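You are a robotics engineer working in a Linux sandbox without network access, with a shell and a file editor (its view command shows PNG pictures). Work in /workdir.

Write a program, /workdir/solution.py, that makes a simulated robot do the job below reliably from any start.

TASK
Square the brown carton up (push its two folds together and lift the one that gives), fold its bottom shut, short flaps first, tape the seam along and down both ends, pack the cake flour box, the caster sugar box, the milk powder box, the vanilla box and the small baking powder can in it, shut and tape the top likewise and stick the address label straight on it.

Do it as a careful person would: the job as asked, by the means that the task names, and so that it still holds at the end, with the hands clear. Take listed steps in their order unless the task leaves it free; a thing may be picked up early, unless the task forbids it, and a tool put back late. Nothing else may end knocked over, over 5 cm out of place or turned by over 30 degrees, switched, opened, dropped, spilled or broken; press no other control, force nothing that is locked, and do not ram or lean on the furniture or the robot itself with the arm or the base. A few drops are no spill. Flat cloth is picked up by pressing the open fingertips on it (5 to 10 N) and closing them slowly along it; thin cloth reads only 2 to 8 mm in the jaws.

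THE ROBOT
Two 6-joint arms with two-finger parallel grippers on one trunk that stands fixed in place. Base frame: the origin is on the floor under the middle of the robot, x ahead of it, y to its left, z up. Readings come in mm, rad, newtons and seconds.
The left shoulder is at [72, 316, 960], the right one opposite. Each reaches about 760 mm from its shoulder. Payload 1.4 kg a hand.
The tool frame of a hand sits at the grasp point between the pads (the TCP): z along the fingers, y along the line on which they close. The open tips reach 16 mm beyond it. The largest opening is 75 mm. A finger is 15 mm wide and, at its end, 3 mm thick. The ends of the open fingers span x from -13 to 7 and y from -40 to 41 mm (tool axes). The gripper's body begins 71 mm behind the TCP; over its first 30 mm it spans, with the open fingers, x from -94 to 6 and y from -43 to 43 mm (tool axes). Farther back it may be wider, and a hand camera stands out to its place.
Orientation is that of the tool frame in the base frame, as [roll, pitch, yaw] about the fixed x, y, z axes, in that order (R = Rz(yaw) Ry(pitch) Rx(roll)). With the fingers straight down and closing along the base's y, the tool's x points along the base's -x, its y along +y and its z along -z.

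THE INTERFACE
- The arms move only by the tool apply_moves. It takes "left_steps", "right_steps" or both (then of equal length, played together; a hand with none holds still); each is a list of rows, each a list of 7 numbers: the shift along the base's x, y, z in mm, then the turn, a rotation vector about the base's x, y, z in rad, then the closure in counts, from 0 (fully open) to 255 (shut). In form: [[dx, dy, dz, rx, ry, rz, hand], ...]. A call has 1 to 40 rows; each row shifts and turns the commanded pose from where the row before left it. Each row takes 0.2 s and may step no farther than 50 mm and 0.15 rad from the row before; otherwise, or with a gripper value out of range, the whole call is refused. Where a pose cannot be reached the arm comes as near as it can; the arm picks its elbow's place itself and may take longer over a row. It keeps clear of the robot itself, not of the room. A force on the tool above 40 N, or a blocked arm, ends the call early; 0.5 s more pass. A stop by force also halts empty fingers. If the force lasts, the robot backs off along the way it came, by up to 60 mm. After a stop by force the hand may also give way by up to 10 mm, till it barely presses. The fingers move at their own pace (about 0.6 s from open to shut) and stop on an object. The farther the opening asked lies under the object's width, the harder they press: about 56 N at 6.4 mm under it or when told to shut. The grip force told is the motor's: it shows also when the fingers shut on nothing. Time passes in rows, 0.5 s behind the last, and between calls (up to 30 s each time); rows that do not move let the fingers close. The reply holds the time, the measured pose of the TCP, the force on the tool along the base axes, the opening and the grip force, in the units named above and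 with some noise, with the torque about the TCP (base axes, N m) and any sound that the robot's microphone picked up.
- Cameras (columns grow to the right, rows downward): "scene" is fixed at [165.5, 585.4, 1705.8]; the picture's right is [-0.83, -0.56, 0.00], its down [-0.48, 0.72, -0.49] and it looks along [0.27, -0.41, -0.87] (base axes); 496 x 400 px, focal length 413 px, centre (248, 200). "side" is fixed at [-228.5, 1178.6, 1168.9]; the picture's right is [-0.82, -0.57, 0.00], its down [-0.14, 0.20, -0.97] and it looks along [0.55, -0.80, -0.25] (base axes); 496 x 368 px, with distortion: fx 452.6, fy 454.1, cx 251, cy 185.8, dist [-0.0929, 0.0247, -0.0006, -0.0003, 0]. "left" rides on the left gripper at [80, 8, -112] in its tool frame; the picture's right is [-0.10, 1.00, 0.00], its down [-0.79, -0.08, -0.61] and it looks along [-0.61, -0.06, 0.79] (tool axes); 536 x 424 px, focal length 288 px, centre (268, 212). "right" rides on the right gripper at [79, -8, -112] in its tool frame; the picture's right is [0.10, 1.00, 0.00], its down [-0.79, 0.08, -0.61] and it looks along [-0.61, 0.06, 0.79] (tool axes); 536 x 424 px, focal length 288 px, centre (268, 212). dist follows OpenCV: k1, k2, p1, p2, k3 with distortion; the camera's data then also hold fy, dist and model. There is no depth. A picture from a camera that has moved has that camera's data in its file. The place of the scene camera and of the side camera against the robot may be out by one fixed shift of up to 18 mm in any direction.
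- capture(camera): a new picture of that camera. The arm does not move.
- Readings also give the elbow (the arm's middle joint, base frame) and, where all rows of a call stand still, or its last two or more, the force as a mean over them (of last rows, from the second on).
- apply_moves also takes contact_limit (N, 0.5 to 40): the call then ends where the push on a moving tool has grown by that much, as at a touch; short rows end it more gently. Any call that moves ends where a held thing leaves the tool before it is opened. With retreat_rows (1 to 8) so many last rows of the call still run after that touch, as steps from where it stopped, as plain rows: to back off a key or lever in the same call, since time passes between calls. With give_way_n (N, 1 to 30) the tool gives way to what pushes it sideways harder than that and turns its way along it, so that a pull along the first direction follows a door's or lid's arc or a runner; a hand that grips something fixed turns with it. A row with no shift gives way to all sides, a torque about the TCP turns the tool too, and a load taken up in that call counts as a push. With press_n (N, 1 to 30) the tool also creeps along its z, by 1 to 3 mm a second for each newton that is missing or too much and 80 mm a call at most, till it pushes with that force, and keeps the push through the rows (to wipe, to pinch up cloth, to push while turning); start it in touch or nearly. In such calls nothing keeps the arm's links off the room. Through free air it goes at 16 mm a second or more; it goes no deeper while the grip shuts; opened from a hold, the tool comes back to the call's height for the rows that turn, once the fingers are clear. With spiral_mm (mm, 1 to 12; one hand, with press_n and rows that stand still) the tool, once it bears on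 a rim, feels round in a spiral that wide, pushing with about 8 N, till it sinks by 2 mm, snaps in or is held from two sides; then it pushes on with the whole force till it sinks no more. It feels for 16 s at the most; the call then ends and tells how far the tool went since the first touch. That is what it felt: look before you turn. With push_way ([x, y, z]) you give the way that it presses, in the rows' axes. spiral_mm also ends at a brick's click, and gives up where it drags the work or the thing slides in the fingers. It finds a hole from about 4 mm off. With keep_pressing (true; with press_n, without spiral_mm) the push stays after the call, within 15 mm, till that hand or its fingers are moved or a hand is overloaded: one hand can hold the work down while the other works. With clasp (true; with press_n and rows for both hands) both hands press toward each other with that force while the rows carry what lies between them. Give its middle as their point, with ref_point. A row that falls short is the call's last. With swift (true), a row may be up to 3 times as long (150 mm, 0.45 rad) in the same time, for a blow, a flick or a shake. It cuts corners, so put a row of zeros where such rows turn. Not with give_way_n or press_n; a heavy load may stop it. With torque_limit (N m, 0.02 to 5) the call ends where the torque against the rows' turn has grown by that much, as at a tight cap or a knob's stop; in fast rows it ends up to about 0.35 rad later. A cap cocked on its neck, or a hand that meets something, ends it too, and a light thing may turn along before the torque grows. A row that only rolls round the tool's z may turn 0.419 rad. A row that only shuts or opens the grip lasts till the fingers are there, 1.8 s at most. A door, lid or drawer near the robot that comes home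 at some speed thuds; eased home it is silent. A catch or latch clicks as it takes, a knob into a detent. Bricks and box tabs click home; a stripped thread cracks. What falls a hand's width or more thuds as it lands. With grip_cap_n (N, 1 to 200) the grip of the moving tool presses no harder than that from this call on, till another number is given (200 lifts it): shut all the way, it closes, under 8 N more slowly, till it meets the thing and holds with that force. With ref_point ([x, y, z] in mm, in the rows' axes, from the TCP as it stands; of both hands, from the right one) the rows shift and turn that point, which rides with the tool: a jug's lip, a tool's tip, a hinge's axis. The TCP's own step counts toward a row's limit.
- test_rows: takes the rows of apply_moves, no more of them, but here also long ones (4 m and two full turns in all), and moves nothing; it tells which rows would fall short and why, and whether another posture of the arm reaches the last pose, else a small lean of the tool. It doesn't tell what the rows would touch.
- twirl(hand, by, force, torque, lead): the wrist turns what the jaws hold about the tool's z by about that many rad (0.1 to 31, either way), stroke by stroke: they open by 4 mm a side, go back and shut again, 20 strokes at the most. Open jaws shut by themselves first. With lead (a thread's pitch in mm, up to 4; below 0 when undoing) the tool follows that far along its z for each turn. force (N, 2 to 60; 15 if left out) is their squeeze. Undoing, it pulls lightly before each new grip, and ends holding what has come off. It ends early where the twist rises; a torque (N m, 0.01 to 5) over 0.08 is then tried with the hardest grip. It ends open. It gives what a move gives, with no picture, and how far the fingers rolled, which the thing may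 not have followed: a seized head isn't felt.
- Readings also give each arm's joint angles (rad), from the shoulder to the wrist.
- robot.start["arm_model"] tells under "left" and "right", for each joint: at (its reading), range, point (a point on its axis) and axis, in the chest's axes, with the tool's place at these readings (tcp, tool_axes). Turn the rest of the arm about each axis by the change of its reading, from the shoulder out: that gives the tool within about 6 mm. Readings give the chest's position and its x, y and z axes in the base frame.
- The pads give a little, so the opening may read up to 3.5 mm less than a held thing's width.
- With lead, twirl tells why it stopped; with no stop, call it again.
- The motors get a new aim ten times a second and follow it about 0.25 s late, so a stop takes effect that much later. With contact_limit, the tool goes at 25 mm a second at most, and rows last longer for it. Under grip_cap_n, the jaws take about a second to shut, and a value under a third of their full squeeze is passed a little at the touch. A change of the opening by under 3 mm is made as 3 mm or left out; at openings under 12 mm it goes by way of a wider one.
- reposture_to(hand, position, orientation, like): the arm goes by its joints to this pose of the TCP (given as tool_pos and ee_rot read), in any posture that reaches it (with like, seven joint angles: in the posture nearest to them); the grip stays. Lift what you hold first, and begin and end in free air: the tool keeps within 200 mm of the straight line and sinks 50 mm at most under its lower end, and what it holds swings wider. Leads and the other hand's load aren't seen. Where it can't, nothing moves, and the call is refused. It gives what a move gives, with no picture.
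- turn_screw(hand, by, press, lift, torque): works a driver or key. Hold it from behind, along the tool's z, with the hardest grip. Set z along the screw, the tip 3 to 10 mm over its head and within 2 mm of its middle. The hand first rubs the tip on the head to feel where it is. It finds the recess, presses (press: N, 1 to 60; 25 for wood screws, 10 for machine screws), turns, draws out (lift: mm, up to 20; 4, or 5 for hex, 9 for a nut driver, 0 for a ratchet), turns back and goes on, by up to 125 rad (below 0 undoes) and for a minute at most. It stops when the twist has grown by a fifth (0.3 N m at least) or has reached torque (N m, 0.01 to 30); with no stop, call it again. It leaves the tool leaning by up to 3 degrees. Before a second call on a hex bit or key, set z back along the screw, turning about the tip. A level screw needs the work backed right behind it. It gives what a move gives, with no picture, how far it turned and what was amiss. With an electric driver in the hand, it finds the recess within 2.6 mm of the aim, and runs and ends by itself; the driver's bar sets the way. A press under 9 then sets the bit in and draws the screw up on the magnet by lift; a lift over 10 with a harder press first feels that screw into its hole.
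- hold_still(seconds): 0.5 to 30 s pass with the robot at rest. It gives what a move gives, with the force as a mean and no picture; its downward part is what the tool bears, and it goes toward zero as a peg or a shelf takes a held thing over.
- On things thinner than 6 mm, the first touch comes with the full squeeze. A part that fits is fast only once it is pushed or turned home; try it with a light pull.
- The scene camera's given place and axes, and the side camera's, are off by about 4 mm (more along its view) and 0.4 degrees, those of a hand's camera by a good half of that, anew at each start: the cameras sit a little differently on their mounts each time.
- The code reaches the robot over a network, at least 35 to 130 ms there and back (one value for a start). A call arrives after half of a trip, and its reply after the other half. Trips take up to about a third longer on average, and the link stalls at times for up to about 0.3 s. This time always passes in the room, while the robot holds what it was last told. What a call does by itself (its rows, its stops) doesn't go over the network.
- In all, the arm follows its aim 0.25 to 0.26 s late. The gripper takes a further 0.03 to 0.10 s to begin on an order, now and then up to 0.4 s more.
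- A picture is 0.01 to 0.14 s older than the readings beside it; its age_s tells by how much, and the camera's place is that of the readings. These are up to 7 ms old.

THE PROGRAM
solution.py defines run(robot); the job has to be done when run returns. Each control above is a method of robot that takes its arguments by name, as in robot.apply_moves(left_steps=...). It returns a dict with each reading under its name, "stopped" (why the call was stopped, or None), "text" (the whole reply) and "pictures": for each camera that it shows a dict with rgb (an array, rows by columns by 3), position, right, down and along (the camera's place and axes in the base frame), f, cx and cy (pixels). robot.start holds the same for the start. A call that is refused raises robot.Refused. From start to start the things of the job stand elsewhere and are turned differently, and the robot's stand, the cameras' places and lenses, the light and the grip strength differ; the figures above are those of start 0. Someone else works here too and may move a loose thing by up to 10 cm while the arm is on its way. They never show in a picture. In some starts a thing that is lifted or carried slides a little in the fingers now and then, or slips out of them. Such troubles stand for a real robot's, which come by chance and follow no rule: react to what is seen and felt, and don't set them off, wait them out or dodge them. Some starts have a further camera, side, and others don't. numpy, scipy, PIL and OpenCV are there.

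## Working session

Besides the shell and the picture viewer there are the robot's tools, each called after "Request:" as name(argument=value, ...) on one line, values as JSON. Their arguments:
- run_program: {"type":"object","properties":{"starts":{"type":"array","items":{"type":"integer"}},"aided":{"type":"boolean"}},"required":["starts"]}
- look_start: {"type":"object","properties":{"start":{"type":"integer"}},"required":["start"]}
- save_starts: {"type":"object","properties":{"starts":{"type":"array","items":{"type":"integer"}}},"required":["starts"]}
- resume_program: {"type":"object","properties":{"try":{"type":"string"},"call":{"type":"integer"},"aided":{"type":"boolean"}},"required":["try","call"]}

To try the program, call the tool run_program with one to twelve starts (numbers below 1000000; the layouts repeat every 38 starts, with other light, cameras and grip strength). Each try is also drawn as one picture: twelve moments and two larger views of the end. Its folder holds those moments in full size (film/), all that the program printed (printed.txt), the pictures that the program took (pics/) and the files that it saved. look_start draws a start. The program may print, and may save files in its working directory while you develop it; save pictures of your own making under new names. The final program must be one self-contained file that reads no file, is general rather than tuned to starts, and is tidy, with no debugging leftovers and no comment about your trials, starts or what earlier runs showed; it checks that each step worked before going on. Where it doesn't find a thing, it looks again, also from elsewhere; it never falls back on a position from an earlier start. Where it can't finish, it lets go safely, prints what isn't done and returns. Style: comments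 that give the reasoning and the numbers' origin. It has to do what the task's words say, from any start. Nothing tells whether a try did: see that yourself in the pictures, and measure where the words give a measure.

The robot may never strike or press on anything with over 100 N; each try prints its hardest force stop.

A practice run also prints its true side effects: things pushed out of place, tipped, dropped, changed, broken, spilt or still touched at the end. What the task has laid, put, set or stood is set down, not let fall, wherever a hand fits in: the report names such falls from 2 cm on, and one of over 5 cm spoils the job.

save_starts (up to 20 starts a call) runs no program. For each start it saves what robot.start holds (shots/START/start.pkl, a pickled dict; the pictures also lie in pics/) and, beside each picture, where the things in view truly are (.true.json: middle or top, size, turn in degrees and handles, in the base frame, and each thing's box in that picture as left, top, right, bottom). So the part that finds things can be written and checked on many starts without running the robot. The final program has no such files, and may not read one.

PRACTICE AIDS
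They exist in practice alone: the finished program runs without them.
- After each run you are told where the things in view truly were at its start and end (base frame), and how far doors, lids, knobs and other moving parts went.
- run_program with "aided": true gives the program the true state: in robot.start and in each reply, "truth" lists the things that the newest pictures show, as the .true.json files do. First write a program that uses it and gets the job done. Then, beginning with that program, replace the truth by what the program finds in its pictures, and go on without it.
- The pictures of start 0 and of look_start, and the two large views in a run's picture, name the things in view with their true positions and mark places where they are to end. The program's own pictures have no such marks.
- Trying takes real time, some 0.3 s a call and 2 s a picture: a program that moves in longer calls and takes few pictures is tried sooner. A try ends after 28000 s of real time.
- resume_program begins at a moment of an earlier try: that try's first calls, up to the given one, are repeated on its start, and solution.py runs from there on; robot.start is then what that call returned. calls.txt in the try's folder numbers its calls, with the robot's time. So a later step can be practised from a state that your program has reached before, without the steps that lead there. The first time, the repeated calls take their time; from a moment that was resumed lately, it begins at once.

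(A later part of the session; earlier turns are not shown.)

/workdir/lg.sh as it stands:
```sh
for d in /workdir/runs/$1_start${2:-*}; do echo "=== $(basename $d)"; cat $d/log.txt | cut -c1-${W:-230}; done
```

Request:
run_program(starts=[36,3,10,17], aided=true)

```text
start 36: the program ran to its end; ended at 223 s after 138 calls; force stops 0; side effects: none; picture: runs/069_start36/film.png
truly, at the start (base frame, mm): brown carton middle [423.0, 95.0, 742.0], turned -88.0 degrees; cake flour box middle [457.0, 333.0, 764.0], turned -170.0 degrees; brown carton inside top [379.0, 94.0, 818.0], turned -88.0 degrees; caster sugar box middle [442.0, 417.0, 761.0], turned -170.0 degrees; milk powder box middle [472.0, 500.0, 759.0], turned -170.0 degrees; vanilla box middle [455.0, 566.0, 758.0], turned -170.0 degrees; small baking powder can middle [365.0, 514.0, 764.0], turned -170.0 degrees; address label middle [393.0, -417.0, 823.0], turned -88.0 degrees; brown carton back bottom flap middle [338.0, -57.0, 751.0], turned to 0.0 degrees (shut 90.0, open 0.0); brown carton front bottom flap middle [334.0, 92.0, 742.0], turned to 0.0 degrees (shut 90.0, open 0.0); brown carton left bottom flap middle [337.0, 128.0, 748.0], turned to 0.0 degrees (shut 90.0, open 0.0); brown carton back wall middle [427.0, -55.0, 751.0], turned to 178.0 degrees (shut 90.0, open 0.0); brown carton left wall middle [422.0, 130.0, 748.0], turned to 2.0 degrees (shut 90.0, open 0.0); brown carton back top flap middle [516.0, -53.0, 751.0], turned to 0.0 degrees (shut 90.0, open 0.0); brown carton front top flap middle [512.0, 97.0, 742.0], turned to 0.0 degrees (shut 90.0, open 0.0); brown carton left top flap middle [507.0, 132.0, 748.0], turned to 0.0 degrees (shut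 90.0, open 0.0)
truly, at the end (base frame, mm): cake flour box middle [457.0, 333.0, 764.0], turned -170.0 degrees; brown carton inside top [393.0, 125.0, 818.0], turned -77.0 degrees; caster sugar box middle [442.0, 417.0, 761.0], turned -170.0 degrees; milk powder box middle [472.0, 500.0, 759.0], turned -170.0 degrees; vanilla box middle [455.0, 566.0, 758.0], turned -170.0 degrees; small baking powder can middle [365.0, 514.0, 764.0], turned -170.0 degrees; address label middle [393.0, -417.0, 823.0], turned -88.0 degrees; brown carton back bottom flap middle [384.0, -31.0, 751.0], turned to 0.3 degrees (shut 90.0, open 0.0); brown carton left bottom flap middle [345.0, 150.0, 748.0], turned to 0.2 degrees (shut 90.0, open 0.0); brown carton front bottom flap middle [350.0, 115.0, 742.0], turned to 0.2 degrees (shut 90.0, open 0.0); brown carton back wall middle [471.0, -11.0, 751.0], turned to 178.0 degrees (shut 90.0, open 0.0); brown carton left wall middle [428.0, 169.0, 748.0], turned to 2.0 degrees (shut 90.0, open 0.0); brown carton back top flap middle [557.0, 9.0, 751.0], turned to 0.2 degrees (shut 90.0, open 0.0); brown carton left top flap middle [511.0, 189.0, 748.0], turned to 0.2 degrees (shut 90.0, open 0.0); brown carton front top flap middle [523.0, 155.0, 742.0], turned to 0.2 degrees (shut 90.0, open 0.0); red tape gun middle [517.0, -314.0, 777.0], turned -60.0 degrees
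truly, parts that move: brown carton back bottom flap turns from 90 (shut) to 0 (open) degrees: 0 at the start, 0 to 0.3 on the way, 0.3 at the end; brown carton front bottom flap turns from 90 (shut) to 0 (open) degrees: 0 at the start, -0.1 to 0.2 on the way, 0.2 at the end; brown carton left bottom flap turns from 90 (shut) to 0 (open) degrees: 0 at the start, 0 to 0.2 on the way, 0.2 at the end; brown carton back wall turns from 90 (shut) to 0 (open) degrees: 178 at the start, 178 to 178 on the way, 178 at the end; brown carton left wall turns from 90 (shut) to 0 (open) degrees: 2 at the start, 2 to 2 on the way, 2 at the end; brown carton back top flap turns from 90 (shut) to 0 (open) degrees: 0 at the start, 0 to 0.2 on the way, 0.2 at the end; brown carton front top flap turns from 90 (shut) to 0 (open) degrees: 0 at the start, 0 to 0.2 on the way, 0.2 at the end; brown carton left top flap turns from 90 (shut) to 0 (open) degrees: 0 at the start, 0 to 0.3 on the way, 0.2 at the end

start 3: the program ran to its end; ended at 274 s after 130 calls; force stops 0; side effects: kit carton front bottom is still touched; picture: runs/069_start3/film.png
truly, at the start (base frame, mm): brown carton middle [447.0, 52.0, 742.0], turned -87.0 degrees; cake flour box middle [408.0, 355.0, 764.0], turned 166.0 degrees; brown carton inside top [403.0, 50.0, 818.0], turned -87.0 degrees; caster sugar box middle [429.0, 438.0, 761.0], turned 166.0 degrees; milk powder box middle [492.0, 501.0, 759.0], turned 166.0 degrees; vanilla box middle [504.0, 568.0, 758.0], turned 166.0 degrees; small baking powder can middle [400.0, 559.0, 764.0], turned 166.0 degrees; address label middle [433.0, -430.0, 823.0], turned -87.0 degrees; label feeder middle [459.0, -429.0, 785.0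], turned -87.0 degrees; tape board middle [514.0, -354.0, 744.0], turned -87.0 degrees; red tape gun middle [513.0, -278.0, 777.0], turned 3.0 degrees; brown carton right bottom flap middle [373.0, -137.0, 744.0], turned to -0.0 degrees (shut 90.0, open 0.0); white goods tray middle [435.0, 462.0, 746.0], turned 166.0 degrees; brown carton back bottom flap middle [367.0, -102.0, 751.0], turned to 0.0 degrees (shut 90.0, open 0.0); brown carton right wall middle [458.0, -133.0, 744.0], turned to 2.0 degrees (shut 90.0, open 0.0); brown carton back wall middle [456.0, -97.0, 751.0], turned to 178.0 degrees (shut 90.0, open 0.0)
truly, at the end (base frame, mm): brown carton middle [367.0, 48.0, 866.0], turned -64.0 degrees; cake flour box middle [408.0, 355.0, 764.0], turned 166.0 degrees; brown carton inside top [436.0, 82.0, 911.0], turned -64.0 degrees; caster sugar box middle [429.0, 438.0, 761.0], turned 166.0 degrees; milk powder box middle [492.0, 501.0, 759.0], turned 166.0 degrees; vanilla box middle [504.0, 568.0, 758.0], turned 166.0 degrees; small baking powder can middle [400.0, 559.0, 764.0], turned 166.0 degrees; address label middle [433.0, -430.0, 823.0], turned -87.0 degrees; brown carton left bottom flap middle [404.0, 144.0, 915.0], turned to 86.8 degrees (shut 90.0, open 0.0); brown carton front bottom flap middle [367.0, 48.0, 955.0], turned to -0.8 degrees (shut 90.0, open 0.0); brown carton left wall middle [389.0, 179.0, 866.0], turned to 87.4 degrees (shut 90.0, open 0.0); brown carton back bottom flap middle [509.0, 110.0, 955.0], turned to -1.8 degrees (shut 90.0, open 0.0); brown carton right bottom flap middle [471.0, 13.0, 916.0], turned to 85.4 degrees (shut 90.0, open 0.0); brown carton left top flap middle [389.0, 179.0, 782.0], turned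 to 0.0 degrees (shut 90.0, open 0.0); brown carton back wall middle [508.0, 109.0, 866.0], turned to 92.6 degrees (shut 90.0, open 0.0); brown carton front top flap middle [367.0, 48.0, 778.0], turned to 0.3 degrees (shut 90.0, open 0.0)
truly, parts that move: brown carton right bottom flap turns from 90 (shut) to 0 (open) degrees: -0 at the start, -0 to 141 on the way, 85.4 at the end; brown carton back bottom flap turns from 90 (shut) to 0 (open) degrees: 0 at the start, -3 to 0 on the way, -1.8 at the end; brown carton right wall turns from 90 (shut) to 0 (open) degrees: 2 at the start, 2 to 135 on the way, 87.4 at the end; brown carton back wall turns from 90 (shut) to 0 (open) degrees: 178 at the start, 45 to 178 on the way, 92.6 at the end; brown carton left bottom flap turns from 90 (shut) to 0 (open) degrees: 0 at the start, 0 to 143.4 on the way, 86.8 at the end; brown carton left wall turns from 90 (shut) to 0 (open) degrees: 2 at the start, 2 to 135 on the way, 87.4 at the end; brown carton front bottom flap turns from 90 (shut) to 0 (open) degrees: 0 at the start, -1.5 to 0.2 on the way, -0.8 at the end; brown carton left top flap turns from 90 (shut) to 0 (open) degrees: 0 at the start, 0 to 0 on the way, 0 at the end

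start 10: the program ran to its end; ended at 227 s after 140 calls; force stops 0; side effects: none; picture: runs/069_start10/film.png
truly, at the start (base frame, mm): brown carton middle [501.0, 2.0, 742.0], turned -90.0 degrees; cake flour box middle [638.0, 292.0, 764.0], turned -91.0 degrees; brown carton inside top [456.0, 2.0, 818.0], turned -90.0 degrees; caster sugar box middle [553.0, 293.0, 761.0], turned -91.0 degrees; milk powder box middle [477.0, 339.0, 759.0], turned -91.0 degrees; vanilla box middle [409.0, 335.0, 758.0], turned -91.0 degrees; small baking powder can middle [443.0, 237.0, 764.0], turned -91.0 degrees; address label middle [482.0, -496.0, 823.0], turned -86.0 degrees; brown carton back bottom flap middle [413.0, -149.0, 751.0], turned to 0.0 degrees (shut 90.0, open 0.0); brown carton front bottom flap middle [412.0, 1.0, 742.0], turned to 0.0 degrees (shut 90.0, open 0.0); brown carton right bottom flap middle [417.0, -184.0, 744.0], turned to -0.0 degrees (shut 90.0, open 0.0); brown carton left bottom flap middle [415.0, 36.0, 748.0], turned to 0.0 degrees (shut 90.0, open 0.0); brown carton back wall middle [502.0, -148.0, 751.0], turned to 178.0 degrees (shut 90.0, open 0.0); brown carton right wall middle [502.0, -183.0, 744.0], turned to 2.0 degrees (shut 90.0, open 0.0); brown carton left wall middle [500.0, 37.0, 748.0], turned to 2.0 degrees (shut 90.0, open 0.0); brown carton back top flap middle [591.0, -147.0, 751.0], turned to 0.0 degrees (shut 90.0, open 0.0)
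truly, at the end (base frame, mm): brown carton middle [529.0, 32.0, 742.0], turned -108.0 degrees; cake flour box middle [638.0, 292.0, 764.0], turned -91.0 degrees; brown carton inside top [487.0, 46.0, 818.0], turned -108.0 degrees; caster sugar box middle [553.0, 293.0, 761.0], turned -91.0 degrees; milk powder box middle [477.0, 339.0, 759.0], turned -91.0 degrees; vanilla box middle [409.0, 335.0, 758.0], turned -91.0 degrees; small baking powder can middle [443.0, 237.0, 764.0], turned -91.0 degrees; address label middle [482.0, -496.0, 823.0], turned -86.0 degrees; brown carton right bottom flap middle [391.0, -117.0, 744.0], turned to 0.1 degrees (shut 90.0, open 0.0); brown carton back bottom flap middle [398.0, -82.0, 751.0], turned to -0.0 degrees (shut 90.0, open 0.0); brown carton right wall middle [472.0, -144.0, 744.0], turned to 2.0 degrees (shut 90.0, open 0.0); brown carton back wall middle [483.0, -110.0, 751.0], turned to 178.0 degrees (shut 90.0, open 0.0); brown carton front bottom flap middle [445.0, 60.0, 742.0], turned to 0.2 degrees (shut 90.0, open 0.0); brown carton left bottom flap middle [460.0, 92.0, 748.0], turned to 0.2 degrees (shut 90.0, open 0.0); brown carton right top flap middle [552.0, -170.0, 745.0], turned to 0.2 degrees (shut 90.0, open 0.0); brown carton back top flap middle [567.0, -138.0, 751.0], turned to 0.2 degrees (shut 90.0, open 0.0)
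truly, parts that move: brown carton back bottom flap turns from 90 (shut) to 0 (open) degrees: 0 at the start, -0.2 to 0 on the way, -0 at the end; brown carton front bottom flap turns from 90 (shut) to 0 (open) degrees: 0 at the start, 0 to 0.2 on the way, 0.2 at the end; brown carton right bottom flap turns from 90 (shut) to 0 (open) degrees: -0 at the start, -0 to 0.3 on the way, 0.1 at the end; brown carton left bottom flap turns from 90 (shut) to 0 (open) degrees: 0 at the start, 0 to 0.2 on the way, 0.2 at the end; brown carton back wall turns from 90 (shut) to 0 (open) degrees: 178 at the start, 178 to 178 on the way, 178 at the end; brown carton right wall turns from 90 (shut) to 0 (open) degrees: 2 at the start, 2 to 2 on the way, 2 at the end; brown carton left wall turns from 90 (shut) to 0 (open) degrees: 2 at the start, 2 to 2 on the way, 2 at the end; brown carton back top flap turns from 90 (shut) to 0 (open) degrees: 0 at the start, 0 to 0.2 on the way, 0.2 at the end

start 17: the program ran to its end; ended at 242 s after 152 calls; force stops 0; side effects: none; picture: runs/069_start17/film.png
truly, at the start (base frame, mm): brown carton middle [502.0, 124.0, 742.0], turned -91.0 degrees; cake flour box middle [475.0, 328.0, 764.0], turned -177.0 degrees; brown carton inside top [458.0, 125.0, 818.0], turned -91.0 degrees; caster sugar box middle [470.0, 412.0, 761.0], turned -177.0 degrees; milk powder box middle [510.0, 492.0, 759.0], turned -177.0 degrees; vanilla box middle [501.0, 560.0, 758.0], turned -177.0 degrees; small baking powder can middle [405.0, 519.0, 764.0], turned -177.0 degrees; address label middle [431.0, -364.0, 823.0], turned -87.0 degrees; brown carton back bottom flap middle [410.0, -24.0, 751.0], turned to 0.0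 degrees (shut 90.0, open 0.0); brown carton right bottom flap middle [413.0, -59.0, 744.0], turned to -0.0 degrees (shut 90.0, open 0.0); brown carton front bottom flap middle [413.0, 126.0, 742.0], turned to 0.0 degrees (shut 90.0, open 0.0); brown carton left bottom flap middle [418.0, 161.0, 748.0], turned to 0.0 degrees (shut 90.0, open 0.0); brown carton back wall middle [499.0, -26.0, 751.0], turned to 178.0 degrees (shut 90.0, open 0.0); brown carton right wall middle [498.0, -61.0, 744.0], turned to 2.0 degrees (shut 90.0, open 0.0); brown carton left wall middle [503.0, 159.0, 748.0], turned to 2.0 degrees (shut 90.0, open 0.0); brown carton back top flap middle [588.0, -28.0, 751.0], turned to 0.0 degrees (shut 90.0, open 0.0)
truly, at the end (base frame, mm): brown carton middle [402.0, 166.0, 742.0], turned -87.0 degrees; cake flour box middle [474.0, 330.0, 764.0], turned -177.0 degrees; brown carton inside top [357.0, 164.0, 818.0], turned -87.0 degrees; caster sugar box middle [470.0, 415.0, 761.0], turned -177.0 degrees; milk powder box middle [511.0, 494.0, 759.0], turned -177.0 degrees; vanilla box middle [502.0, 562.0, 758.0], turned -177.0 degrees; small baking powder can middle [406.0, 522.0, 764.0], turned -177.0 degrees; address label middle [431.0, -364.0, 823.0], turned -87.0 degrees; brown carton right bottom flap middle [327.0, -23.0, 744.0], turned to 0.0 degrees (shut 90.0, open 0.0); brown carton back bottom flap middle [321.0, 12.0, 751.0], turned to 0.2 degrees (shut 90.0, open 0.0); brown carton front bottom flap middle [313.0, 161.0, 742.0], turned to 0.3 degrees (shut 90.0, open 0.0); brown carton left bottom flap middle [315.0, 197.0, 748.0], turned to 0.0 degrees (shut 90.0, open 0.0); brown carton right wall middle [412.0, -19.0,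 744.0], turned to 2.0 degrees (shut 90.0, open 0.0); brown carton back wall middle [410.0, 16.0, 751.0], turned to 178.0 degrees (shut 90.0, open 0.0); brown carton left wall middle [400.0, 201.0, 748.0], turned to 2.0 degrees (shut 90.0, open 0.0); brown carton right top flap middle [497.0, -14.0, 744.0], turned to 0.1 degrees (shut 90.0, open 0.0)
truly, parts that move: brown carton back bottom flap turns from 90 (shut) to 0 (open) degrees: 0 at the start, 0 to 0.2 on the way, 0.2 at the end; brown carton right bottom flap turns from 90 (shut) to 0 (open) degrees: -0 at the start, -0 to 0.1 on the way, 0 at the end; brown carton front bottom flap turns from 90 (shut) to 0 (open) degrees: 0 at the start, 0 to 0.4 on the way, 0.3 at the end; brown carton left bottom flap turns from 90 (shut) to 0 (open) degrees: 0 at the start, 0 to 0 on the way, 0 at the end; brown carton back wall turns from 90 (shut) to 0 (open) degrees: 178 at the start, 178 to 178 on the way, 178 at the end; brown carton right wall turns from 90 (shut) to 0 (open) degrees: 2 at the start, 2 to 2 on the way, 2 at the end; brown carton left wall turns from 90 (shut) to 0 (open) degrees: 2 at the start, 2 to 2 on the way, 2 at the end; brown carton back top flap turns from 90 (shut) to 0 (open) degrees: 0 at the start, 0 to 0 on the way, 0 at the end
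```

```bash
cd /workdir; bash lg.sh 069; for s in 36 3 10 17; do echo; grep -E "open_folds" runs/069_start$s/moves.txt | head -24| cut -c1-190; done
```

```text
=== 069_start10
frame [-0.1  2.8  0.6] can(-1,1) gun(-2,0) flour(0,-1) sugar(-0,-0) powder(0,0) vanilla(1,0) label(2,-1) carton(0,-0)
edge 336.6763992893268 views 20 carton (503,-64,746) az92 sk2 0,0,0,0
-- finding the things cpu 34s == ck1 call 34 t79
#49 release_gun:4 gun (594,-354,779) az-64 m0.92/1v 0s d(2,-3,2) yaw0.9 tilt0
-- readying the tape gun cpu 0s == ck2 call 50 t106
#62 find_lying:1 carton (483,-48,749) az98 sk2 0,0,0,0 m0.58/2v 1s d(1,-3,2) r(-0,0,0.4) sk0 0,0,0,0
While trying to square the carton up: the fingers are not on the folds.
#84 find_lying:1 carton (478,-36,749) az97 sk2 0,0,0,0 m0.58/2v 1s d(1,-4,3) r(-0,0,0.4) sk0 -0,-0,-0,0
While trying to square the carton up: the fingers are not on the folds.
#105 find_lying:1 carton (480,-17,747) az96 sk2 0,0,0,0 m0.57/2v 1s d(1,0,1) r(-0,-0,0.3) sk0 -0,-0,-0,0
#117 find_lying:1 carton (497,-48,748) az74 sk2 0,0,0,0 m0.58/2v 1s d(0,-1,1) r(-0,0,0.4) sk0 -0,-0,-0,0
While trying to square the carton up: the fingers are not on the folds.
#139 find_lying:1 carton (507,-32,748) az73 sk2 0,0,0,0 m0.57/2v 1s d(1,-2,2) r(-0,0,0.3) sk0 -0,-0,-0,0
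FAILED squaring the carton up Trouble('could not square the carton up') ['erect_carton:2379', 'attempt:1437']
=== 069_start17
frame [-0.2  1.5 -1.6] can(-2,-0) gun(-2,-1) flour(0,0) sugar(0,-0) powder(1,1) vanilla(0,2) label(1,-0) carton(-0,-1)
edge 286.17763957135287 views 20 carton (502,38,746) az87 sk2 0,0,0,0
-- finding the things cpu 30s == ck1 call 34 t79
#49 release_gun:4 gun (549,-268,778) az-62 m0.89/1v 0s d(2,-1,1) yaw0.9 tilt0
-- readying the tape gun cpu 0s == ck2 call 50 t105
#62 find_lying:1 carton (455,51,744) az95 sk2 0,0,0,0 m0.56/2v 1s d(1,2,-3) r(-0,0,0.5) sk0 0,0,0,0
   low open_folds:2 (-38,) -3
While trying to square the carton up: the fingers are not on the folds.
#84 find_lying:1 carton (454,62,744) az94 sk2 0,0,0,0 m0.55/2v 1s d(0,3,-2) r(-0,0,0.4) sk0 0,0,0,0
#96 find_lying:1 carton (422,58,747) az91 sk2 0,0,0,0 m0.52/2v 1s d(-0,0,0) r(-0,0,-0.4) sk0 0,0,0,0
   low open_folds:2 (-38,) 0
While trying to square the carton up: the fingers are not on the folds.
#118 find_lying:1 carton (423,71,744) az91 sk2 0,0,0,0 m0.58/2v 1s d(-0,2,-2) r(-0,0,0.2) sk0 0,-0,-0,-0
#130 find_lying:1 carton (405,73,744) az91 sk2 0,0,0,0 m0.58/2v 1s d(0,3,-3) r(-0,0,0.2) sk0 0,-0,-0,-0
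   low open_folds:2 (-38,) -1
While trying to square the carton up: the fingers are not on the folds.
#151 find_lying:1 carton (408,84,745) az92 sk2 0,0,0,0 m0.58/2v 1s d(-0,2,-1) r(-0,-0,0.4) sk0 0,0,-0,-0
FAILED squaring the carton up Trouble('could not square the carton up') ['erect_carton:2379', 'attempt:1437']
=== 069_start3
frame [ 1.4 -3.6  0.4] can(-1,0) gun(-1,-1) flour(-0,-1) sugar(-0,0) powder(0,1) vanilla(1,0) label(1,-3) carton(0,1)
edge 288.087492328143 views 20 carton (453,-24,746) az94 sk2 0,0,0,0
-- finding the things cpu 34s == ck1 call 34 t80
#48 release_gun:4 gun (565,-311,775) az-65 m0.92/1v 0s d(-0,0,-2) yaw0.6 tilt0
-- readying the tape gun cpu 0s == ck2 call 49 t107
#61 find_lying:1 carton (456,22,746) az95 sk2 0,0,0,0 m0.56/2v 1s d(1,-4,-0) r(0,0,0.0) sk0 0,?,0,0
#94 find_lying:1 carton (468,114,817) az91 sk92 0,0,0,0 m0.59/2v 1s d(4,2,-1) r(0,-0,0.4) sk-0 -1,0,?,0
-- squaring the carton up cpu 4s == ck3 call 95 t192
#109 stand_up:18 carton (440,79,863) az111 sk88 1,-1,1,1 m0.55/2v 1s d(11,5,-4) r(0,-0,-2.8) sk2 -1,-1,1,3 BAD
-- standing it up cpu 5s == ck4 call 110 t227
#123 fold_short_flaps:16 carton (438,79,863) az116 sk87 87,86,-1,-5 m0.59/2v 2s d(5,4,-3) r(0,0,-0.6) sk-0 0,1,1,-3
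FAILED folding the bottom shut TypeError("can't multiply sequence by non-int of type 'numpy.bool'") ['shut_bottom:2387', 'fold_shut:1823', 'attempt:1430', '<lambda>:1823', 'crease:1766', 'lead:377', '_follow:113', 'follow:354']
=== 069_start36
frame [-18.5   0.5  -0.7] can(-0,-0) gun(-1,1) flour(-0,-0) sugar(0,0) powder(-0,-1) vanilla(-0,-0) label(0,1) carton(1,-1)
edge 265.7353386850713 views 20 carton (406,16,747) az91 sk2 0,0,0,0
-- finding the things cpu 34s == ck1 call 34 t80
#49 release_gun:4 gun (496,-323,779) az-62 m0.92/1v 0s d(-1,-3,2) yaw0.6 tilt0
-- readying the tape gun cpu 0s == ck2 call 50 t105
While trying to square the carton up: the fingers are not on the folds.
#70 find_lying:1 carton (410,36,747) az89 sk2 0,0,0,0 m0.59/2v 1s d(-2,2,1) r(-0,-0,0.0) sk0 -0,0,0,-0
#82 find_lying:1 carton (402,28,748) az88 sk2 0,0,0,0 m0.59/2v 1s d(-3,1,1) r(-0,-0,0.0) sk0 -0,?,0,-0
While trying to square the carton up: the fingers are not on the folds.
#103 find_lying:1 carton (403,45,748) az89 sk2 0,0,0,0 m0.58/2v 1s d(-2,3,1) r(-0,0,-0.0) sk0 -0,0,0,-0
#115 find_lying:1 carton (437,36,747) az105 sk2 0,0,0,0 m0.60/2v 1s d(-3,2,1) r(0,0,-0.1) sk0 -0,?,0,-0
   low open_folds:2 (-10,) 1
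While trying to square the carton up: the fingers are not on the folds.
#137 find_lying:1 carton (434,58,747) az102 sk2 0,0,0,0 m0.57/2v 1s d(-2,1,1) r(-0,-0,-0.1) sk0 -0,?,-0,-0
FAILED squaring the carton up Trouble('could not square the carton up') ['erect_carton:2379', 'attempt:1437']

51 open_folds:20  l[368 215 803] e[-5  0 -4] r[0 1 0] F[0 1 4] w0.0 r[ 376 -194  806] e[-3 -2 -3] r[-1  1  0] F[ 0 -1  3] w8.1
56 open_folds:21  l[364 208 763] e[-1 -1  1] r[-1  0  0] F[0 0 3] w0.0 r[ 370 -183  766] e[-1  1  0] r[0 0 0] F[ 1 -1  2] w8.1
57 open_folds:24  l[360 207 743] e[-4 -2  3] r[-1  1  0] F[-4  3  9] w0.0 r[ 367 -183  746] e[-3  1  2] r[0 1 0] F[-4 -4 10] w7.8
58 open_folds:26  r[ 368 -183  747] e[-3  1 -1] r[1 1 0] F[ 0 -3  1] w8.1
61 open_folds:30  r[ 377 -156  749] e[ 6 -2  2] r[-1 -1  0] F[ 0 -1  3] w7.8
62 open_folds:35  l[360 205 743] e[ 0 -2  3] r[-1  0  0] F[0 6 1] w0.0 r[ 384 -157  747] e[8 0 4] r[-1 -2  0] F[-2 -3  4] w7.8
83 open_folds:20  l[375 227 805] e[-4 -2 -3] r[0 1 0] F[ 2 -1  2] w0.0 r[ 363 -179  806] e[-3 -1 -4] r[-1  1  0] F[0 1 2] w8.1
88 open_folds:21  l[370 221 764] e[ 0 -2  1] r[ 0  0 -1] F[0 0 2] w0.0 r[ 357 -169  767] e[0 1 0] r[0 0 0] F[1 0 3] w8.1
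90 open_folds:24  l[366 221 742] e[-5 -2  1] r[0 1 0] F[-2  2  8] w0.0 r[ 353 -168  746] e[-5  1  1] r[1 1 0] F[-4 -3  8] w7.8
91 open_folds:26  r[ 353 -168  747] e[-5  1 -1] r[1 1 0] F[-2  0  1] w7.8
94 open_folds:30  r[ 369 -142  753] e[10 -1  5] r[-1 -2  0] F[-3 -1  3] w8.1
95 open_folds:35  l[364 219 742] e[-1 -2  3] r[-1 -1  0] F[0 4 4] w0.0 r[ 379 -136  752] e[10  6  9] r[ 0 -3  1] F[-3 -2  3] w8.1
116 open_folds:20  l[380 229 805] e[-4  1 -2] r[0 1 0] F[0 0 2] w0.0 r[ 486 -166  809] e[-3 -1  0] r[0 1 0] F[0 0 2] w8.1
121 open_folds:21  l[376 219 763] e[-1 -1  1] r[0 0 0] F[0 0 3] w0.0 r[ 478 -159  765] e[ 0  0 -1] r[0 0 0] F[ 0 -1  2] w8.1
124 open_folds:24  l[377 221 742] e[1 0 1] r[-1  0  0] F[-6  3 11] w0.0 r[ 478 -157  745] e[-1  1  1] r[1 0 0] F[0 0 3] w8.1
125 open_folds:26  r[ 476 -157  746] e[-3  1 -2] r[1 0 0] F[ 1  1 -1] w8.1
128 open_folds:30  r[ 472 -131  746] e[ 1 -2 -1] r[-1  0 -1] F[ 3 -1  0] w8.1
129 open_folds:35  l[378 220 742] e[ 0 -1  3] r[-1  0  0] F[-8  6 10] w0.0 r[ 473 -130  745] e[1 1 3] r[0 0 0] F[-5 -4  4] w7.8

62 open_folds:20  l[408 219 804] e[-1  1 -3] r[0 1 1] F[ 0 -1  1] w0.0 r[ 444 -188  805] e[-1 -1 -3] r[-1  0  0] F[1 0 2] w8.1
67 open_folds:21  l[403 213 763] e[1 1 2] r[ 0 -1  0] F[ 1 -1  2] w0.0 r[ 437 -179  770] e[2 1 4] r[0 0 0] F[1 0 2] w8.1
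70 open_folds:24  l[402 213 740] e[0 1 0] r[0 0 1] F[0 0 4] w0.0 r[ 432 -180  744] e[-3 -1  0] r[0 0 0] F[-2  1  5] w7.8
71 open_folds:26  r[ 432 -180  744] e[-3  0 -2] r[0 0 0] F[0 0 1] w7.8
74 open_folds:30  r[ 434 -151  745] e[ 1 -3 -1] r[ 0 -1  0] F[ 3 -1  0] w8.1
75 open_folds:35  l[411 213 742] e[8 0 5] r[ 0 -1  0] F[-2  3  2] w0.0 r[ 434 -150  743] e[0 0 3] r[ 0 -1  0] F[-3 -3  4] w7.8
76 open_folds:35  l[412 214 741] e[9 1 4] r[ 0 -1  0] F[-2  7  2] w0.0 r[ 434 -151  744] e[0 0 2] r[ 0 -1  0] F[-1 -8  0] w7.4
77 open_folds:44  l[425 215 746] e[14  1  7] r[ 0 -2  0] F[-3 12  1] w0.0 r[ 432 -151  744] e[-2  0 -5] r[0 0 0] F[  3 -13  -4] w7.0
78 open_folds:44  l[426 216 746] e[15  3  7] r[ 1 -2  1] F[-2 18  2] w0.0 r[ 425 -149  754] e[-9  0 -8] r[0 1 1] F[  4 -21  -2] w6.7
79 open_folds:44  l[435 219 750] e[23  5 11] r[ 1 -4  1] F[-2 15  0] w0.0 r[ 417 -138  789] e[-16   0 -11] r[0 3 1] F[ -2 -18   0] w6.7
80 open_folds:44  l[433 218 750] e[21  5 11] r[ 0 -4  0] F[0 6 1] w0.0 r[ 432 -105  844] e[ 2  2 -1] r[ 0 -1  0] F[-1 -8  0] w7.8
81 open_folds:44  l[429 218 748] e[18  5  9] r[ 0 -3  0] F[0 2 0] w0.0 r[432 -50 881] e[7 2 2] r[ 0 -1  0] F[ 1 -3 -1] w7.8
82 open_folds:44  l[428 216 749] e[16  2  9] r[ 0 -3  0] F[-1  3  0] w0.0 r[427  26 889] e[9 2 3] r[ 0 -2  0] F[-3 -5  1] w7.8

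63 open_folds:20  l[421 149 801] e[-5  3 -8] r[1 2 1] F[0 0 2] w0.0 r[ 481 -259  811] e[-2 -2  1] r[0 1 0] F[0 0 1] w7.9
68 open_folds:21  l[420 138 768] e[ 1 -1  4] r[ 0 -1  0] F[ 0 -1  3] w0.0 r[ 472 -249  766] e[-2  0 -2] r[1 0 0] F[1 0 2] w7.9
71 open_folds:24  l[421 137 743] e[ 3 -2  1] r[0 0 0] F[-1  1  2] w0.0 r[ 478 -252  751] e[ 4 -2  5] r[ 0 -1  0] F[-1  0  3] w7.9
72 open_folds:26  r[ 475 -252  750] e[ 1 -2 -2] r[0 0 0] F[ 1  0 -2] w7.9
75 open_folds:30  r[ 467 -222  752] e[-2  0 -1] r[0 1 0] F[ 3 -1 -3] w7.9
76 open_folds:35  l[425 132 744] e[ 2 -4  3] r[ 0  0 -1] F[-4  6  3] w0.0 r[ 465 -220  749] e[-3  2  2] r[0 0 0] F[ 1 -5  2] w8.2
85 open_folds:20  l[415 149 807] e[-1 -3  0] r[0 1 0] F[ 1 -1  2] w0.0 r[ 465 -237  816] e[0 1 6] r[ 0 -1  0] F[0 1 2] w7.9
90 open_folds:21  l[413 153 764] e[-3  1 -1] r[0 0 0] F[ 0 -1  2] w0.0 r[ 465 -238  769] e[-1  0  1] r[0 0 0] F[1 0 2] w7.9
92 open_folds:24  l[417 151 743] e[ 1 -1  0] r[ 0 -1  0] F[-2  2  2] w0.0 r[ 464 -238  747] e[-2  0  0] r[1 0 0] F[0 0 1] w7.9
93 open_folds:26  r[ 462 -237  747] e[-4  1 -2] r[1 1 0] F[ 2  1 -2] w7.9
96 open_folds:30  r[ 462 -212  745] e[ 0 -3 -4] r[0 0 0] F[ 3 -1 -3] w7.9
97 open_folds:35  l[427 148 746] e[ 9 -3  5] r[ 0 -2  0] F[-2  5  4] w0.0 r[ 464 -213  745] e[ 1 -1  1] r[-1  0  0] F[ 0 -2  1] w7.8
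118 open_folds:20  l[523 154 807] e[-1  1 -1] r[0 0 0] F[ 0 -1  2] w0.0 r[ 409 -237  807] e[-3  2 -3] r[0 0 0] F[0 1 2] w7.9
123 open_folds:21  l[513 149 764] e[-1  0  0] r[0 0 0] F[1 0 2] w0.0 r[ 403 -230  765] e[-3 -2 -2] r[0 1 0] F[0 1 3] w7.9
126 open_folds:24  l[511 150 741] e[-2  1  0] r[0 1 0] F[-2  0  3] w0.0 r[ 401 -227  744] e[-5  2 -1] r[0 1 1] F[-3 -2  5] w7.9
127 open_folds:26  r[ 401 -227  744] e[-5  2 -2] r[0 1 1] F[-2  0  1] w7.9
130 open_folds:30  r[ 417 -203  746] e[ 2 -5  0] r[-1  0 -1] F[-3 -2  4] w7.9
131 open_folds:35  l[512 148 741] e[ 0 -2  3] r[0 0 0] F[2 3 3] w0.0 r[ 421 -203  745] e[4 0 4] r[ 0 -1  0] F[-4 -3  4] w7.8

63 open_folds:20  l[403 248 799] e[-5  0 -5] r[0 1 0] F[ 0 -1  2] w0.0 r[ 440 -158  802] e[-3 -1 -3] r[-1  1  0] F[0 0 2] w8.0
68 open_folds:21  l[399 240 760] e[-1 -1  1] r[ 0 -1  0] F[1 0 3] w0.0 r[ 434 -148  763] e[-1  2  0] r[0 0 0] F[1 0 2] w8.0
71 open_folds:24  l[396 240 738] e[-4 -1  1] r[0 1 0] F[-5  2  8] w0.0 r[ 445 -148  752] e[11  2 11] r[ 1 -3  0] F[-2 -1  5] w7.8
72 open_folds:26  r[ 436 -149  753] e[ 1  1 -1] r[1 0 0] F[ 2  1 -2] w8.0
75 open_folds:30  r[ 429 -122  752] e[-3 -2 -2] r[ 0  1 -1] F[ 0 -2  1] w8.0
76 open_folds:35  l[396 237 738] e[ 0 -3  3] r[ 0  0 -1] F[-1  3  4] w0.0 r[ 426 -117  754] e[-3  5  5] r[1 1 1] F[ 0 -1  2] w8.0
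97 open_folds:20  l[385 257 803] e[-3  0 -4] r[0 1 0] F[ 1 -1  2] w0.0 r[ 393 -152  805] e[-4 -2 -4] r[-1  1  0] F[1 1 2] w8.0
102 open_folds:21  l[381 250 766] e[ 1 -1  4] r[ 0 -1  0] F[1 2 2] w0.0 r[ 388 -140  767] e[-1  1  1] r[0 0 0] F[0 0 3] w8.0
105 open_folds:24  l[379 250 741] e[-1 -2  1] r[0 0 0] F[-2  1  4] w0.0 r[ 388 -140  746] e[0 1 2] r[0 0 0] F[-4 -1  4] w8.0
106 open_folds:26  r[ 388 -140  747] e[ 0  2 -1] r[0 0 0] F[ 0 -1 -3] w8.0
109 open_folds:30  r[ 392 -113  751] e[ 3 -1  3] r[ 0  0 -1] F[-2 -2  2] w8.0
110 open_folds:35  l[379 247 740] e[ 0 -3  2] r[-1  0  0] F[0 5 4] w0.0 r[ 397 -108  753] e[ 6  5 10] r[ 1 -1  0] F[-3 -4  4] w8.2
131 open_folds:20  l[369 272 801] e[-2  0 -3] r[0 1 0] F[0 0 2] w0.0 r[ 377 -137  803] e[-4 -1 -3] r[0 1 0] F[1 0 2] w8.0
136 open_folds:21  l[362 264 761] e[ 0 -2  2] r[ 0  0 -1] F[1 1 2] w0.0 r[ 372 -126  764] e[0 1 1] r[0 0 0] F[0 0 2] w8.0
138 open_folds:24  l[358 264 739] e[-4 -2  1] r[-1  1  0] F[-4  2  9] w0.0 r[ 368 -127  745] e[-4  0  4] r[1 1 0] F[-8 -5 12] w8.0
139 open_folds:26  r[ 368 -127  746] e[-4  0 -1] r[1 1 0] F[0 0 0] w8.0
142 open_folds:30  r[379 -95 753] e[8 3 6] r[ 0 -2  0] F[-1 -2  3] w8.0
143 open_folds:35  l[358 263 739] e[ 0 -1  3] r[-1  0  0] F[0 3 5] w0.0 r[387 -91 749] e[8 4 7] r[ 0 -2 -1] F[-3 -4  3] w8.4
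```

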